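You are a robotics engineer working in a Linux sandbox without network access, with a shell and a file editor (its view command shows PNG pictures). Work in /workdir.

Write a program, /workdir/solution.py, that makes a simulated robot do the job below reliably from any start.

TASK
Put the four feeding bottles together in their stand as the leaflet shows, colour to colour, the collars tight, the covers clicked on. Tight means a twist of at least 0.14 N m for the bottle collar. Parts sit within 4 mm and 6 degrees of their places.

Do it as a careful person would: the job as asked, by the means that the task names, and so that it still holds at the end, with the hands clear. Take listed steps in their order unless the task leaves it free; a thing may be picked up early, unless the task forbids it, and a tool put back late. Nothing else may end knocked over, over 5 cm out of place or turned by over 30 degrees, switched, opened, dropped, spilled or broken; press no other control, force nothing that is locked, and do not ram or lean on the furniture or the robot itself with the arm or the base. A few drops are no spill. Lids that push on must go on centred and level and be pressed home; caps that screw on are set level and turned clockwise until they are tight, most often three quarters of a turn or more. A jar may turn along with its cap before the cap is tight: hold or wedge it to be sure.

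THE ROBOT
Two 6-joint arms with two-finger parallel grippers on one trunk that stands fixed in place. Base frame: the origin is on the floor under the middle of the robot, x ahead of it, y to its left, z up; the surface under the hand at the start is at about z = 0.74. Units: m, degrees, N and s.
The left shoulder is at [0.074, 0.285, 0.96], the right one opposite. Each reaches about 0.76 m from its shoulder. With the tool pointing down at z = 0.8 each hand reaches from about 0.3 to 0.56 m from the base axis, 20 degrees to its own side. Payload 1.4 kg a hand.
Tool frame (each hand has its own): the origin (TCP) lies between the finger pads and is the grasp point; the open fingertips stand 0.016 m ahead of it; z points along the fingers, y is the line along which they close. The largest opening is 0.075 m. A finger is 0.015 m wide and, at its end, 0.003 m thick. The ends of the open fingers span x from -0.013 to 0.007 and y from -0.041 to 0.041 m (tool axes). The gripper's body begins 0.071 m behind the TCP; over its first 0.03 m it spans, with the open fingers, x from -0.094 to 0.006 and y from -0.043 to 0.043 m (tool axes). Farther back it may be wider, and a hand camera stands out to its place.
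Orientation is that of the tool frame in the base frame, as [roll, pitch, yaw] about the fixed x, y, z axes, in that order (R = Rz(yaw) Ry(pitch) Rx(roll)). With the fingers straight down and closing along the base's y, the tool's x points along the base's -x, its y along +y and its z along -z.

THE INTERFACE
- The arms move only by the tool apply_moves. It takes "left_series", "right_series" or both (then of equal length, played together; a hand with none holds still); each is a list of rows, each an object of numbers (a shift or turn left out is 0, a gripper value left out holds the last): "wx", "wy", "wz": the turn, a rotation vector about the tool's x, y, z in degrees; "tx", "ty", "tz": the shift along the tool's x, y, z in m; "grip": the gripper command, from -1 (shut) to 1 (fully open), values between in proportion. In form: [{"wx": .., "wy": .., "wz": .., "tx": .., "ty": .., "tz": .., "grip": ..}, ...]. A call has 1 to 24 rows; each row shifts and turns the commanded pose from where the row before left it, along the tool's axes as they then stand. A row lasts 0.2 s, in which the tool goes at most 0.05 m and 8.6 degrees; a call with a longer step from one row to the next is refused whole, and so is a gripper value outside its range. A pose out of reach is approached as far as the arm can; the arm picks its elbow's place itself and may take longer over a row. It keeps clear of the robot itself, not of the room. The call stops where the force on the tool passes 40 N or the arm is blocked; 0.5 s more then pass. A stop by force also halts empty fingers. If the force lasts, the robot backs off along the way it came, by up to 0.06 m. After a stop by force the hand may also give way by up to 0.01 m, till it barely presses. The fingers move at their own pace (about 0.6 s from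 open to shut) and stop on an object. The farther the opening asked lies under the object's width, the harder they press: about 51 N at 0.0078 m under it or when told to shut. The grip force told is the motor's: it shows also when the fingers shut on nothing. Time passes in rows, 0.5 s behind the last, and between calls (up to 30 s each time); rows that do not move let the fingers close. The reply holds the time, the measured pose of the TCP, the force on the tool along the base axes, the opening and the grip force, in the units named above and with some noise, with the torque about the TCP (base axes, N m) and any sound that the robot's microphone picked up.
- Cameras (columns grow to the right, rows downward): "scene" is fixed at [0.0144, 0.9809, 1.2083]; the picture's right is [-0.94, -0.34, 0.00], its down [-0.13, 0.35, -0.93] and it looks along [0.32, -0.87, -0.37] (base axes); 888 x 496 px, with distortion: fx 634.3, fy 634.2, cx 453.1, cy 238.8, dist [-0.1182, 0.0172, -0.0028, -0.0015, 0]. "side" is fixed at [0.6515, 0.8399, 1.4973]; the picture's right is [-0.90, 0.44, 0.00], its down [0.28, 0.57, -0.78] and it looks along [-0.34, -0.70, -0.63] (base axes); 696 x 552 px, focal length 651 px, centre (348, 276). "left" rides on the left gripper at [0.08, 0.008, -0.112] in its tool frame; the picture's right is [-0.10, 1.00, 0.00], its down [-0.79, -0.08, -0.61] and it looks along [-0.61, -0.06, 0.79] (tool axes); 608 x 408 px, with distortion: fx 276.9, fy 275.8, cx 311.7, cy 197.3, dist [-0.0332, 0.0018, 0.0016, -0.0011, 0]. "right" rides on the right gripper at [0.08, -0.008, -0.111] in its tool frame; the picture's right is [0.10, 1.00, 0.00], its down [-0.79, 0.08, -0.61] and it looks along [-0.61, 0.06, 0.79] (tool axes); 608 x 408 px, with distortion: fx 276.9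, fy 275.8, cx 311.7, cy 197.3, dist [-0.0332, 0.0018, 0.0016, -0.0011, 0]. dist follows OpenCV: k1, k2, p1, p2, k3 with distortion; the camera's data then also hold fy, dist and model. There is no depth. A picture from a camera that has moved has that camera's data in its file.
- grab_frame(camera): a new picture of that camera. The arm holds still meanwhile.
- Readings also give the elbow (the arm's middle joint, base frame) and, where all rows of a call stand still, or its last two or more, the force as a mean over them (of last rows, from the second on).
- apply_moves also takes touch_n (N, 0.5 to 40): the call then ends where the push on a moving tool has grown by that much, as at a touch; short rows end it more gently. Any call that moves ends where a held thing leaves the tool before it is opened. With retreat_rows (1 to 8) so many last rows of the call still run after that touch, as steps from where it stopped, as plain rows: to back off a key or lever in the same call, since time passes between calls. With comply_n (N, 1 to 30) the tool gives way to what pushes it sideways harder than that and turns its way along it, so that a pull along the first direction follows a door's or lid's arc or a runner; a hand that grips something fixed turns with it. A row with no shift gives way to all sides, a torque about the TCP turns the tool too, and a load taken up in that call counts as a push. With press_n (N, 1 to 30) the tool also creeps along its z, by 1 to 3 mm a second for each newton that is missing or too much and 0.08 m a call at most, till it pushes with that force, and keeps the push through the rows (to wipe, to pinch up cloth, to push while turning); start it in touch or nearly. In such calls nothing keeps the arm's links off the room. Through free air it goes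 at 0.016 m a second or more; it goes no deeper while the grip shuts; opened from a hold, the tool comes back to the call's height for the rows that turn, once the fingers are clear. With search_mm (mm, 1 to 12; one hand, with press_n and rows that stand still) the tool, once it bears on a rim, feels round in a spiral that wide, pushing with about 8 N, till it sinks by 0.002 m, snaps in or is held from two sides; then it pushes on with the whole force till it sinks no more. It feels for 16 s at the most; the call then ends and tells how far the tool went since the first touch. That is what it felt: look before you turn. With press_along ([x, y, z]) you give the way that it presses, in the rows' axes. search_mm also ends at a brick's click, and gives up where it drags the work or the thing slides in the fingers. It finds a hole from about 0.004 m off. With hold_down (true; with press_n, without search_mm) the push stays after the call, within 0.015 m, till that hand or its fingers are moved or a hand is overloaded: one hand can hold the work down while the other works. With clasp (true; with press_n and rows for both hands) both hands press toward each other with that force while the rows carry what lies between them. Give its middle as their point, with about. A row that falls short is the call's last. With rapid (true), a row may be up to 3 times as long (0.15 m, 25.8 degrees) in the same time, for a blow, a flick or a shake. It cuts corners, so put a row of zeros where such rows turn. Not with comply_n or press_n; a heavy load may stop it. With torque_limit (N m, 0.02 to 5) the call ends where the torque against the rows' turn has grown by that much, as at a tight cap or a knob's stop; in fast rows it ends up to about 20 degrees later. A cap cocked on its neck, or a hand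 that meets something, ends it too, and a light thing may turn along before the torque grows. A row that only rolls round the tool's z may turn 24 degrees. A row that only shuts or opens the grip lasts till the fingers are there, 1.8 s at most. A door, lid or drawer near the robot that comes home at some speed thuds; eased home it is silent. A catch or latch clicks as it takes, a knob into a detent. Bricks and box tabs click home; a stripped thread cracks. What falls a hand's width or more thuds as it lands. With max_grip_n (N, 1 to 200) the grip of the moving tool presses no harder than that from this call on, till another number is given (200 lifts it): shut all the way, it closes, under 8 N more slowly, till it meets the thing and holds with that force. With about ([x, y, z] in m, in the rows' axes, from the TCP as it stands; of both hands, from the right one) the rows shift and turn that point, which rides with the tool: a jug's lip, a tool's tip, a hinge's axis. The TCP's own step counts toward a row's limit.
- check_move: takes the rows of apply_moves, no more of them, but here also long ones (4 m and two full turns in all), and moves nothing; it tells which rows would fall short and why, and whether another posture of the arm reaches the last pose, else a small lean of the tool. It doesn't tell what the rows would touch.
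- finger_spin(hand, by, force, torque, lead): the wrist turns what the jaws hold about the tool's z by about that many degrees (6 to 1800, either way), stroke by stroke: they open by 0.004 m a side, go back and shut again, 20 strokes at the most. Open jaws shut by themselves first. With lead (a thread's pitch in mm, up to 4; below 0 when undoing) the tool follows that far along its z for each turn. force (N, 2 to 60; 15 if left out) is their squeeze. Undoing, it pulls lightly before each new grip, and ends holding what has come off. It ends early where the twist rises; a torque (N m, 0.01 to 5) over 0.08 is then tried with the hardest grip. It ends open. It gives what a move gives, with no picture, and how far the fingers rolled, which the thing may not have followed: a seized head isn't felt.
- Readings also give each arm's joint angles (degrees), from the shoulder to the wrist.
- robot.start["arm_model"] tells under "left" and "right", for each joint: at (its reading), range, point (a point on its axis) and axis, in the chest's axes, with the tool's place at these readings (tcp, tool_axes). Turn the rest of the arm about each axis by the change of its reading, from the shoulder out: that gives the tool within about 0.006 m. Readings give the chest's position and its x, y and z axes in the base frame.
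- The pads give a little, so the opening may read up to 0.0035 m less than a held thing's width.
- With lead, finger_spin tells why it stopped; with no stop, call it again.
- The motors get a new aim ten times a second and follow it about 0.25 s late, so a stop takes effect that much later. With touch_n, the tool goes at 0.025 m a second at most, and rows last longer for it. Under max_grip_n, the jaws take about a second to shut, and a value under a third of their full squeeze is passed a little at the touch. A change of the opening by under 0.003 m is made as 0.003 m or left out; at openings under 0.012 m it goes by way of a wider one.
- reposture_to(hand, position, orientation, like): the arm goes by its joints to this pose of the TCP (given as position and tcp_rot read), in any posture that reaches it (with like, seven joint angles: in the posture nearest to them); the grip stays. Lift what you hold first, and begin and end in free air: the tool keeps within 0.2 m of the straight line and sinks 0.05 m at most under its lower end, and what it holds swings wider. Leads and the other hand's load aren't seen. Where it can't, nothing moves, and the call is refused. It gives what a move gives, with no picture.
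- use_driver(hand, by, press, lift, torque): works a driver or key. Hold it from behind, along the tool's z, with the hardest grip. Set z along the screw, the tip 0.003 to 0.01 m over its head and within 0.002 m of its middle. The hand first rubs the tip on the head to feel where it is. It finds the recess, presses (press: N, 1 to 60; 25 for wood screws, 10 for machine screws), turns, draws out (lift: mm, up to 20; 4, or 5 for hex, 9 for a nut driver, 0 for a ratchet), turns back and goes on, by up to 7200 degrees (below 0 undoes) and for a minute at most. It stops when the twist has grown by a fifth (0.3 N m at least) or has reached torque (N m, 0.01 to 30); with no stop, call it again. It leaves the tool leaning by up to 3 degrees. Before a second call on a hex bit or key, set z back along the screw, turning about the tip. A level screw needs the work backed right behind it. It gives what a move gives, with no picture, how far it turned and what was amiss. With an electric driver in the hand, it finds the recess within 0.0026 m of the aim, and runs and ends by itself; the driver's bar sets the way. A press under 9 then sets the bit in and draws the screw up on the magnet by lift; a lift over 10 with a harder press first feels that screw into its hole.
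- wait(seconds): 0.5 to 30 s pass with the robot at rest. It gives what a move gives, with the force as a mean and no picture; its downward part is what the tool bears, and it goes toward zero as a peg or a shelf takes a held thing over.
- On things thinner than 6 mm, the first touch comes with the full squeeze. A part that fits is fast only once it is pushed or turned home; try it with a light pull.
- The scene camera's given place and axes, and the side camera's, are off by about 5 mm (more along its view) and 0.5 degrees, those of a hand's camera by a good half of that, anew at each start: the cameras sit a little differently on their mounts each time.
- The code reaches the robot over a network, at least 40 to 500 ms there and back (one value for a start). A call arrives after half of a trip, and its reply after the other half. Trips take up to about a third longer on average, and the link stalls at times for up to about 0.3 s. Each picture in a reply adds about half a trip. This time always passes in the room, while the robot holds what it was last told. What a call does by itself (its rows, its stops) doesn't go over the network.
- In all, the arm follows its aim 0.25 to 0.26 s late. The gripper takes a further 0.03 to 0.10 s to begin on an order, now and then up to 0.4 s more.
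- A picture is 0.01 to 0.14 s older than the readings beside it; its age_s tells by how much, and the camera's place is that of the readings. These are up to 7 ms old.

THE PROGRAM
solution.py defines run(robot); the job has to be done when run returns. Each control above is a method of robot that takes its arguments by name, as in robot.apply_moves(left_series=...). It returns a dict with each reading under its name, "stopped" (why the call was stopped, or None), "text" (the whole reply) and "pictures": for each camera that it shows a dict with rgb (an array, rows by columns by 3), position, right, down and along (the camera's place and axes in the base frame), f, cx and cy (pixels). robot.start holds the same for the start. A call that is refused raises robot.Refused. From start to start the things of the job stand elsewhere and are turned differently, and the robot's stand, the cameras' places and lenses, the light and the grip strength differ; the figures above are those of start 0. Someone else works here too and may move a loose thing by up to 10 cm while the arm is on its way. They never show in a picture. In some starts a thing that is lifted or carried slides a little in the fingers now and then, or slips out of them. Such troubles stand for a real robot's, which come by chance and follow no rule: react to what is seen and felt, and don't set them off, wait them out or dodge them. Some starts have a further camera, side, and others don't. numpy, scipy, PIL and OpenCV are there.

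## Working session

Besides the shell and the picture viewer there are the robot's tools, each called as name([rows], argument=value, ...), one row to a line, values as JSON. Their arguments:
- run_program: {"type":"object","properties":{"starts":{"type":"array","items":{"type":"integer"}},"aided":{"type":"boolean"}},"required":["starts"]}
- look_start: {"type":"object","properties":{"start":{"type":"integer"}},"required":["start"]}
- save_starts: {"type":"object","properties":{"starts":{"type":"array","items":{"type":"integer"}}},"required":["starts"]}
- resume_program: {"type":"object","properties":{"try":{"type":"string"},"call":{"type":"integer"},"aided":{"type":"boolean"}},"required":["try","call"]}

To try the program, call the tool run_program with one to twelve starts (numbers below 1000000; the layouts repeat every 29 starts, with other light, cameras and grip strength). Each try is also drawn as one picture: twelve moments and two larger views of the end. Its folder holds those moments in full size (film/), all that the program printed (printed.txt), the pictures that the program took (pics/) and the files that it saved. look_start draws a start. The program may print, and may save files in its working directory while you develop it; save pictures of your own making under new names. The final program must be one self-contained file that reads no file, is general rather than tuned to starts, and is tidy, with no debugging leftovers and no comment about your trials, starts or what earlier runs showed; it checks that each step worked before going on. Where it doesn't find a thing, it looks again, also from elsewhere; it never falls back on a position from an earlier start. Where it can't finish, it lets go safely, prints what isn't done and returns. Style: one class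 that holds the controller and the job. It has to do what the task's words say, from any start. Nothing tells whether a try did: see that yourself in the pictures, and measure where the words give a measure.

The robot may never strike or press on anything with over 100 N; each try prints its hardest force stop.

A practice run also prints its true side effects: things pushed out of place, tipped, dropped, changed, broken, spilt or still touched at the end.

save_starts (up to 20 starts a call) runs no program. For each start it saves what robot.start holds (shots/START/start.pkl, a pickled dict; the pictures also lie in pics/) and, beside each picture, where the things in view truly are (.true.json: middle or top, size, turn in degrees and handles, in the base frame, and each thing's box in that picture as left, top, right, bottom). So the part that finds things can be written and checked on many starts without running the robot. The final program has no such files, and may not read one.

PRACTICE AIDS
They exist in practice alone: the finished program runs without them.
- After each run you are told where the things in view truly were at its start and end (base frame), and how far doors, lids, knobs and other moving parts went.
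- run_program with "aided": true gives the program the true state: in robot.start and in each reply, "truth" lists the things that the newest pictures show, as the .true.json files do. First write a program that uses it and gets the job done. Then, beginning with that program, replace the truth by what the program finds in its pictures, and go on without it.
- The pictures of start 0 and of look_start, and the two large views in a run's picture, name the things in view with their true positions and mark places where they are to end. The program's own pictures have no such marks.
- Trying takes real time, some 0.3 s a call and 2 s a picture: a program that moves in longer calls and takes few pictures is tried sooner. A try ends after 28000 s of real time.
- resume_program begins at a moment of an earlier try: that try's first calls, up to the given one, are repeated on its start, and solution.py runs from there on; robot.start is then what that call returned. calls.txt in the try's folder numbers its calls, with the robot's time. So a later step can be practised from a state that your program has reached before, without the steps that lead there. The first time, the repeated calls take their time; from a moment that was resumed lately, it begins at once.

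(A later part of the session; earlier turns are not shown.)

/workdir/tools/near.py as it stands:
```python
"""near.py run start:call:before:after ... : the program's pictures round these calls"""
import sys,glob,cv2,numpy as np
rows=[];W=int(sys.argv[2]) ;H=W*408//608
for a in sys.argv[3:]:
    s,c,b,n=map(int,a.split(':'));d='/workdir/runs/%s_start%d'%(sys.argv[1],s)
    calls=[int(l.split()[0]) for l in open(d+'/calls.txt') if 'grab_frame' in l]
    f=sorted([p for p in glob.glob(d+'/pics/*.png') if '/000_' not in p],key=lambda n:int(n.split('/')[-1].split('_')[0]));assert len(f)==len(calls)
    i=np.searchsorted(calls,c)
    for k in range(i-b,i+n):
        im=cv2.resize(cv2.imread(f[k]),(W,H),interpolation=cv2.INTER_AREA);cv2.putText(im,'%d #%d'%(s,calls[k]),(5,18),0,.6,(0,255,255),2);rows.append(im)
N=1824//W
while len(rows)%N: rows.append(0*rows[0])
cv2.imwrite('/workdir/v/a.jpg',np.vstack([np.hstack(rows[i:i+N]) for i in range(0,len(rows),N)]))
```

View /workdir/v/a.jpg

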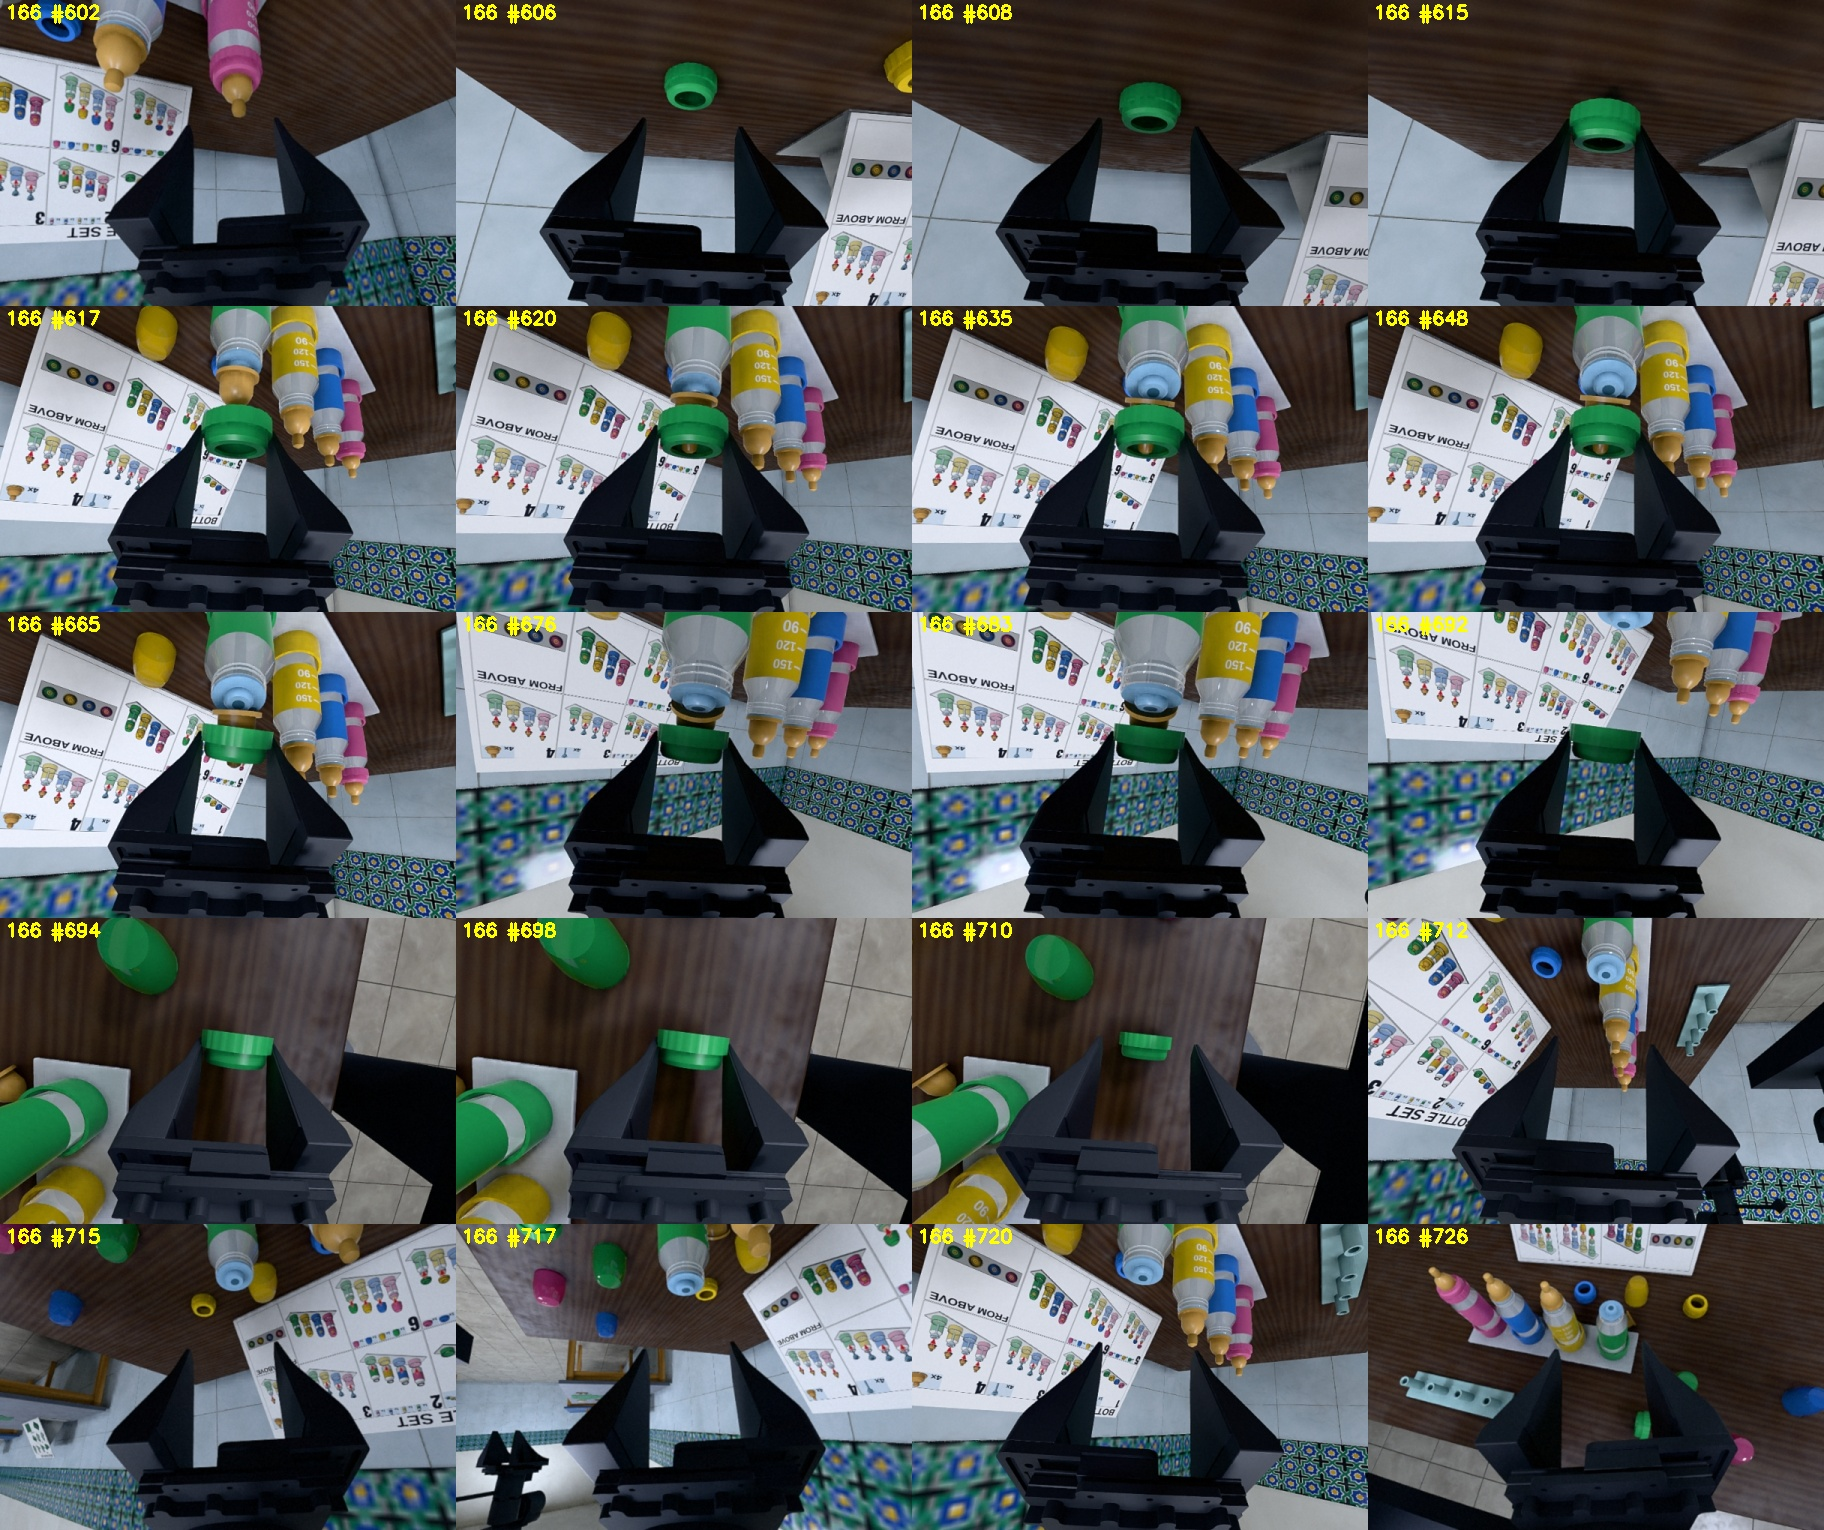

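```bash
cd /workdir; cat > /tmp/z.py <<'E'
import sys,glob,cv2,numpy as np
d='/workdir/runs/054_start166'
calls=[int(l.split()[0]) for l in open(d+'/calls.txt') if 'grab_frame' in l]
f=sorted([p for p in glob.glob(d+'/pics/*.png') if '/000_' not in p],key=lambda n:int(n.split('/')[-1].split('_')[0]))
rows=[]
for c in (615,617,620,635,648,665,676,683):
    im=cv2.imread(f[calls.index(c)])[10:240,210:410];im=cv2.resize(im,None,fx=2.25,fy=2.25,interpolation=cv2.INTER_CUBIC);cv2.putText(im,'#%d'%c,(5,18),0,.6,(0,255,255),2);rows.append(im)
cv2.imwrite('/workdir/v/a.jpg',np.vstack([np.hstack(rows[:4]),np.hstack(rows[4:])]))
E
python3 /tmp/z.py; sed -n 1,126p src/a_head.py; ls runs/054_start166
```

```text
"""Puts four feeding bottles together in their stand.

Every part is a turned shape. The hand cameras find the parts by colour and outline, and one Kalman
filter keeps their poses together with the errors of the arms' readings. Each part is then picked
up, measured in the fingers, fitted and checked, in the order of the leaflet.
"""
from itertools import product
from types import SimpleNamespace as Record

import cv2
import numpy as np
from scipy.spatial.transform import Rotation

DEG = np.pi / 180
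UP = np.array([0.0, 0.0, 1.0])
TABLE = 0.74

# The robot. Joint angles are counted so that both arms have the same equations.
SIDE = {"left": 1, "right": -1}
LINKS = np.array([0.264, 0.2522, 0.0741])
SHOULDER_OFFSET = 0.02
ELBOW_STRAIGHT = 13.76 * DEG
WRIST_TO_TCP = np.array([0.0443, 0.0, 0.166])
JOINT_LOW = np.array([-125, -80, 26, -86, -80, -117]) * DEG
JOINT_HIGH = np.array([125, 110, 165, 87, 80, 117]) * DEG
JOINT_STIFFNESS = np.array([80, 80, 80, 10, 10, 10])  # N m per radian
JOINT_LAG = np.array([0.14, 0.33, 0.33, 0.28, 0.19, 0.18]) * DEG  # how far friction holds a joint behind its aim
JOINT_GIVE = np.array([0, 0.05, 0.1, 0.5, 1.5, 0]) * DEG  # per N m of the arm's own weight
FULL_GAP = 0.075
PINCH = np.array([0.002, 0.0, 0.009])  # the middle of the fingers' ends
FINGERTIP = np.array([0.002, 0.0, 0.016])
# Cuts through a finger: z, least x, greatest x and thickness, in the tool frame.
FINGER = np.array([[15, -3, 7.5, 2], [8, -7, 7.5, 3], [0, -13, 7.5, 3.5], [-14, -25, 8, 6.5],
                   [-28, -35, 8, 13], [-47, -68, 8, 22], [-62, -92, 8, 23]]) / 1000
# Balls (x, y, z, radius) that fill the gripper's body, the wrist and the camera.
HAND = np.array([[x, y, -85, 17] for x in (-79, -56, -32, -9) for y in (-28, 0, 28)]
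                + [[-44, 0, -120, 36], [-44, 0, -160, 36], [5, 0, -140, 14],
                   [30, 0, -135, 12], [55, 0, -130, 12], [85, 0, -118, 23]]) / 1000
# Balls round the camera and the gripper that the robot itself keeps off its trunk.
GUARDS = np.array([[85, 0, -118, 15], [-44, 0, -85, 53]]) / 1000
# Balls that fill the arm: the shares of shoulder, elbow, forearm's end and wrist in their centres, how far they
# stand out along the axis of the wrist's motor, and their radii.
ARM = np.array([[0, 1, 0, 0, 0, 0.045], [0, 0.67, 0.33, 0, 0, 0.045], [0, 0.33, 0.67, 0, 0, 0.045],
                [0, 0, 1, 0, 0, 0.045], [0, 0, 0.4, 0.6, 0, 0.045], [0, 0, 0, 1, 0.045, 0.035],
                [0, 0, 0, 1, 0.073, 0.037], [0, 0, 0.4, 0.6, 0.068, 0.033]])

# An arm's share of the filter's state, with the spread expected of each entry.
BASE_SHIFT, BASE_TURN, OFFSET, DRIFT = slice(0, 3), slice(3, 6), slice(6, 12), slice(12, 18)
GIVE, MOUNT_SHIFT, MOUNT_TURN = slice(18, 20), slice(20, 23), slice(23, 26)
ARM_SPREAD = np.r_[0.012, 0.005, 0.006, np.array([0.4, 0.8, 0.4, 0.4, 0.6, 0.7, 3.5, 3, 3]) * DEG,
                   np.array([0.05, 0.05, 0.07, 0.12, 0.12, 0.1]) * DEG, 0.3, 0.3,
                   0.003, 0.003, 0.004, np.full(3, 0.3 * DEG)]
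ARM_SIZE = len(ARM_SPREAD)

# The parts: profiles (radius, height) in mm, and the circles that show on them.
COLOURS = ("pink", "blue", "yellow", "green")
PROFILES = {kind: np.array([(0, points[0][1])] + points + [(0, points[-1][1])]) / 1000 for kind, points in {
    "ring": [(30.6, 6.5), (31.1, 35.7)],
    "bottle": [(20.4, 0), (25.1, 4.5), (25.3, 39.4), (25.3, 93.5), (17.5, 109), (18.5, 113.2),
               (17.9, 122.8), (17.3, 123.6)],
    "vent": [(4.4, 0), (4.6, 63), (13.4, 75.3), (13.5, 88.8), (17.1, 89.2), (17.3, 91.4),
             (11.3, 91.8), (7.2, 97.5)],
    "teat": [(16.7, 0), (17.4, 2.1), (14.6, 2.6), (13.6, 14.4), (11.6, 18.9), (10, 21.5), (6.4, 27),
             (5.2, 37.5), (2.4, 40)],
    "collar": [(23.8, 0), (24.1, 10.3), (22.5, 13.9), (20, 21.1)],
    "cover": [(24.7, 0), (24.6, 23.6), (21.6, 37.5), (17, 49.1), (13.7, 50.9)],
}.items()}
RIM, HOLE, LABEL_FOOT, LABEL_TOP = range(4)
LABEL = (0.0394, 0.0935)
CIRCLES = {"collar": [(0.0138, 0.021, HOLE)],
           "bottle": [(0.0253, LABEL[0], LABEL_FOOT), (0.0253, LABEL[1], LABEL_TOP)]}
# Hue from and to, saturation from and to, least chroma, least brightness. Two paints look deeper in the shade.
PAINTS = [("pink", 305, 350, 0.22, 2, 22, 0), ("blue", 204, 235, 0.52, 2, 22, 0),
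          ("green", 100, 156, 0.33, 2, 20, 0),
          ("yellow", 29, 68, 0.33, 2, 48, 0), ("yellow", 33, 60, 0.66, 2, 21, 0),
          ("pale blue", 186, 221, 0.11, 0.56, 14, 65), ("pale blue", 183, 209, 0.35, 2, 13, 25)]
PAINTED_MIDDLE = {"ring": 0.022, "bottle": 0.066, "vent": 0.064, "teat": 0.014, "collar": 0.01, "cover": 0.025}
# How far a part's axis leans from upright when it rests on the table; first the usual way, then on its side.
RESTING_TILTS = {"ring": [0], "bottle": [0, 90], "vent": [82], "teat": [0, 109], "collar": [0, 90, 180],
                 "cover": [0, 92, 180]}
# Cylinders (radius, from height, to height) that enclose each part.
HULLS = {kind: np.array(cylinders) / 1000 for kind, cylinders in {
    "ring": [(31, 0, 36)], "bottle": [(25.3, 0, 102), (20, 102, 124)],
    "vent": [(4.6, 0, 66), (13.5, 68, 97), (17.3, 89, 92)], "teat": [(17.4, 0, 3), (14.5, 3, 20), (8, 20, 40)],
    "collar": [(24, 0, 21)], "cover": [(24.7, 0, 30), (22.5, 30, 51)], "post": [(10, 0, 45)]}.items()}
# Grips: where along the axis, the width there, the opening to come with, and by how much the fingers stop short
# to reach farther. Parts are fitted with the first grip; the others are for moving them out of awkward places.
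GRIPS = {kind: [Record(**dict(zip(("height", "width", "opening", "short"), np.divide(grip, 1000)))) for grip in grips]
         for kind, grips in {
    "bottle": [(83, 50, 68, 0), (55, 50, 60, 0), (117, 36, 48, 0)],
    "vent": [(90, 34, 47, 0), (80, 27, 38, 0), (80, 27, 38, 7), (58, 9, 22, 0), (36, 9, 22, 0)],
    "teat": [(15, 28, 46, 0), (32, 11, 24, 0), (32, 11, 24, 5)],
    "collar": [(11, 48, 64, 0), (11, 48, 56, 0), (12.5, 47, 58, 2), (10, 47, 58, 8), (9, 46, 58, 13)],
    "cover": [(20, 49, 66, 0), (38, 43, 53, 0), (42, 40, 52, 6), (44, 38, 50, 9)]}.items()}
# How each part is handled, in the leaflet's order: the grip force, the best angle between its axis and the tool,
# the heights to pause at over its seat, the push to set it down with, the height from which it may be let go,
# the seat's height over the bottle's foot, and where along its axis the part rests on the seat.
HANDLING = {kind: Record(**dict(zip("force lean pauses press proud seat rim".split(), row))) for kind, row in {
    "bottle": (30, 15, (0.05, 0.035), 1.5, 0.008, 0.0, 0.0),
    "vent": (20, 65, (0.105, 0.04), 0, 0.018, 0.034, 0.089),
    "teat": (6, 15, (0.035, 0.015), 0, 0.0085, 0.126, 0.0),
    "collar": (25, 10, (0.062, 0.03), 4.5, 0.008, 0.1145, 0.0),
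    "cover": (10, 10, (0.06, 0.03), 3, 0.008, 0.122, 0.0)}.items()}
# Shifts in the hand's level axes to try in turn when a part catches on a rim.
NUDGES = np.array([[0, 0, 0], [0, 0, 0], [2, 0, 0], [-2, 0, 0], [0, 2, 0], [0, -2, 0]]) / 1000
SQUASH = {"teat": 0.2, "cover": 0.055}  # how much narrower these get in the fingers
TIGHT_SEAT = 0.111
TIGHT_TORQUE = 0.25
WEDGE = 9 * DEG
MOST_SETBACKS = 9
MOST_KNOCKS = 6
LEANS = np.r_[-180:180:5, 42.5:70:5] * DEG
SPINS = np.arange(0, 360, 10) * DEG
STANDOFF = 0.065

# The left hand's views of the table, mirrored for the right: x and y looked at, azimuth, tilt, distance.
SURVEY = [(0.42, 0.05, -70, 5, 0.39), (0.40, -0.10, -75, 20, 0.42), (0.26, 0.12, -90, 0, 0.38),
          (0.40, 0.30, -90, 0, 0.39), (0.56, 0.15, -25, 25, 0.42), (0.62, 0.10, -30, 42, 0.48),
          (0.58, 0.42, 10, 22, 0.42), (0.34, 0.42, 25, 0, 0.39), (0.40, 0.58, 85, 15, 0.42),
          (0.40, 0.36, 90, 5, 0.39), (0.36, 0.22, 55, 2, 0.37), (0.33, -0.02, -95, 32, 0.42)]
# The fixtures: half the length and half the depth of their footprints.
STAND, RACK, LEAFLET = (0.18, 0.044), (0.118, 0.028), (0.21, 0.03)
PLATE = 0.008
DETOUR = 1.5
RESTING_COST = 0.8
TIGHT_SPOT = 20  # the cost of a pose in which the hand may brush something
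calls.txt
film
film.png
pics
printed.txt
solution.py
```

View /workdir/v/a.jpg

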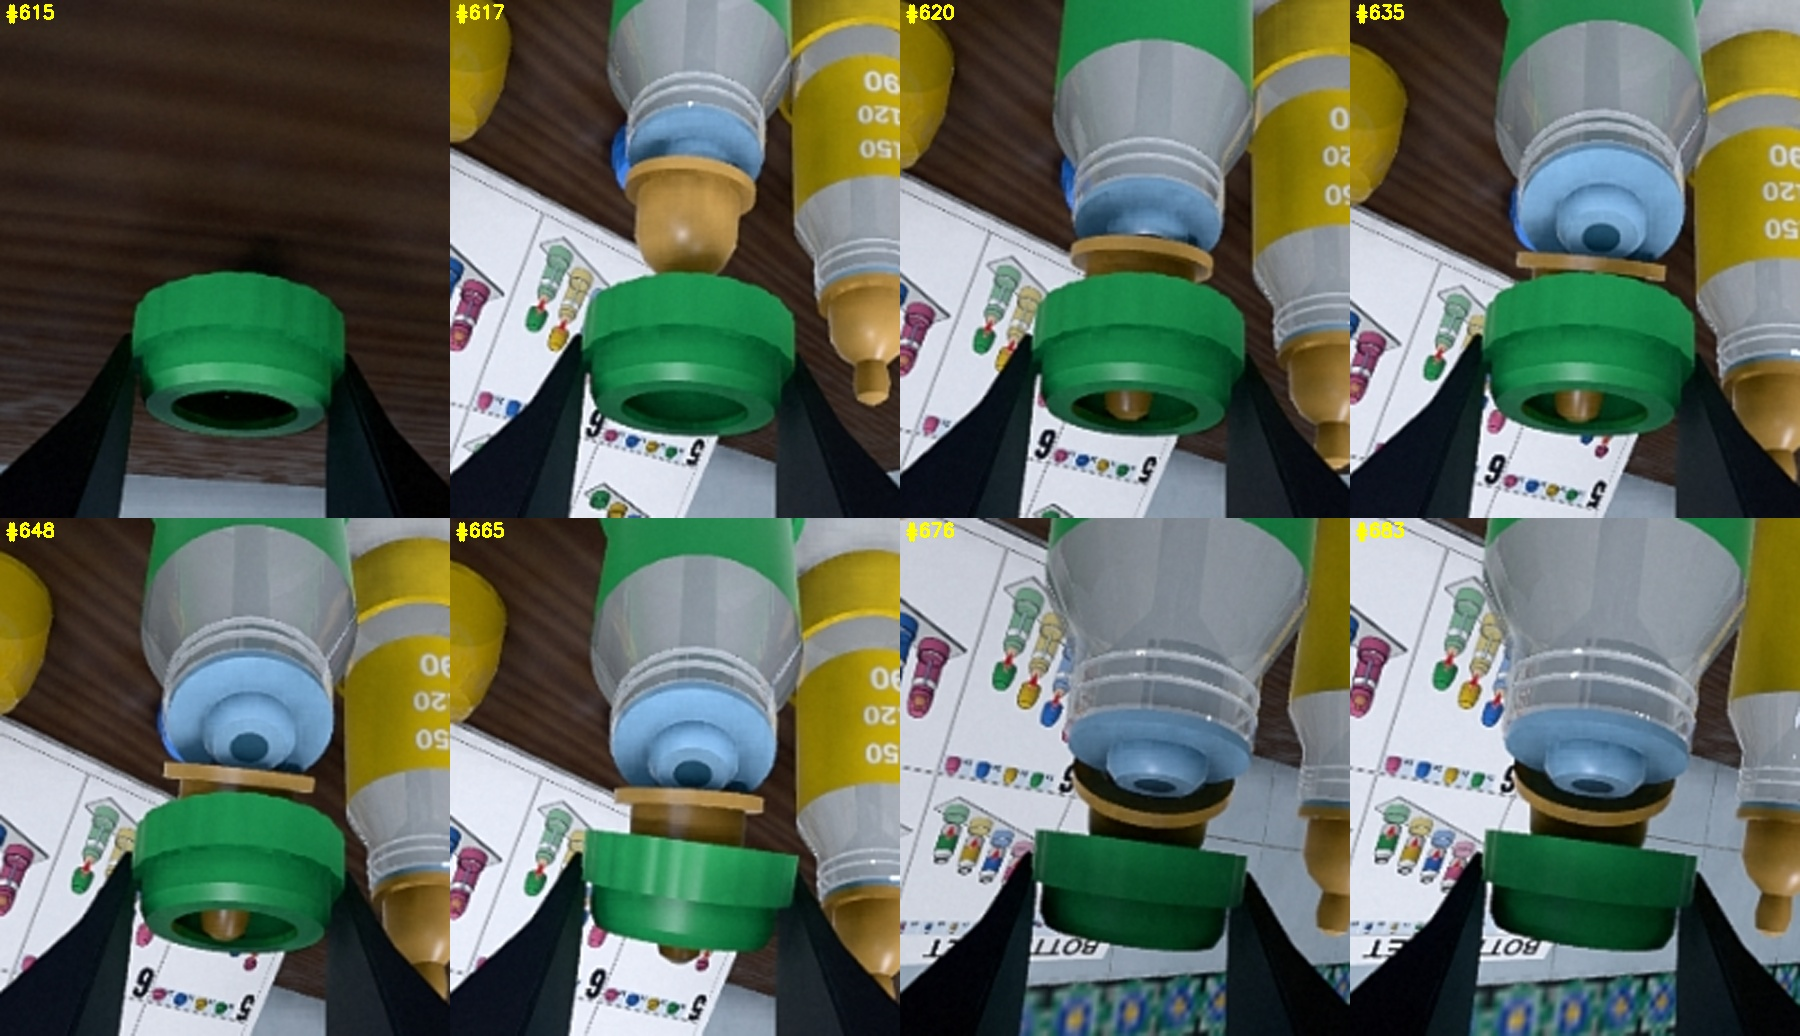

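```bash
cd /workdir; grep -c grab_frame runs/054_start166/calls.txt; grep grab_frame runs/054_start166/calls.txt | awk '{printf "%s ", $1}' | cut -c1-900; python3 tools/near.py 054 304 166:500:36:12
```

```text
218
3 5 7 9 11 13 15 17 19 21 23 25 28 30 32 34 36 38 40 42 44 46 48 50 52 54 56 58 61 63 65 68 72 76 82 84 86 99 102 105 111 113 116 126 129 132 137 139 142 158 161 163 168 170 172 183 186 188 193 196 199 213 215 218 221 226 228 231 241 244 247 253 255 259 268 271 275 277 282 284 287 295 299 301 311 313 316 328 330 333 336 341 343 347 356 359 363 365 370 372 375 387 390 392 397 399 406 415 418 421 426 428 430 439 442 445 450 452 454 463 467 471 478 480 483 492 495 497 502 504 507 516 521 523 528 530 532 546 549 561 571 580 584 599 602 606 608 615 617 620 635 648 665 676 683 692 694 698 710 712 715 717 720 726 730 732 756 759 765 767 771 790 794 806 815 824 831 838 842 856 859 862 865 874 876 879 891 894 908 917 927 931 945 948 951 953 958 960 963 976 979 987 991 994 999 1001 1004 1020 1024 1035 1039 1042 1047 1049 1053 1064 1069 1077 
```

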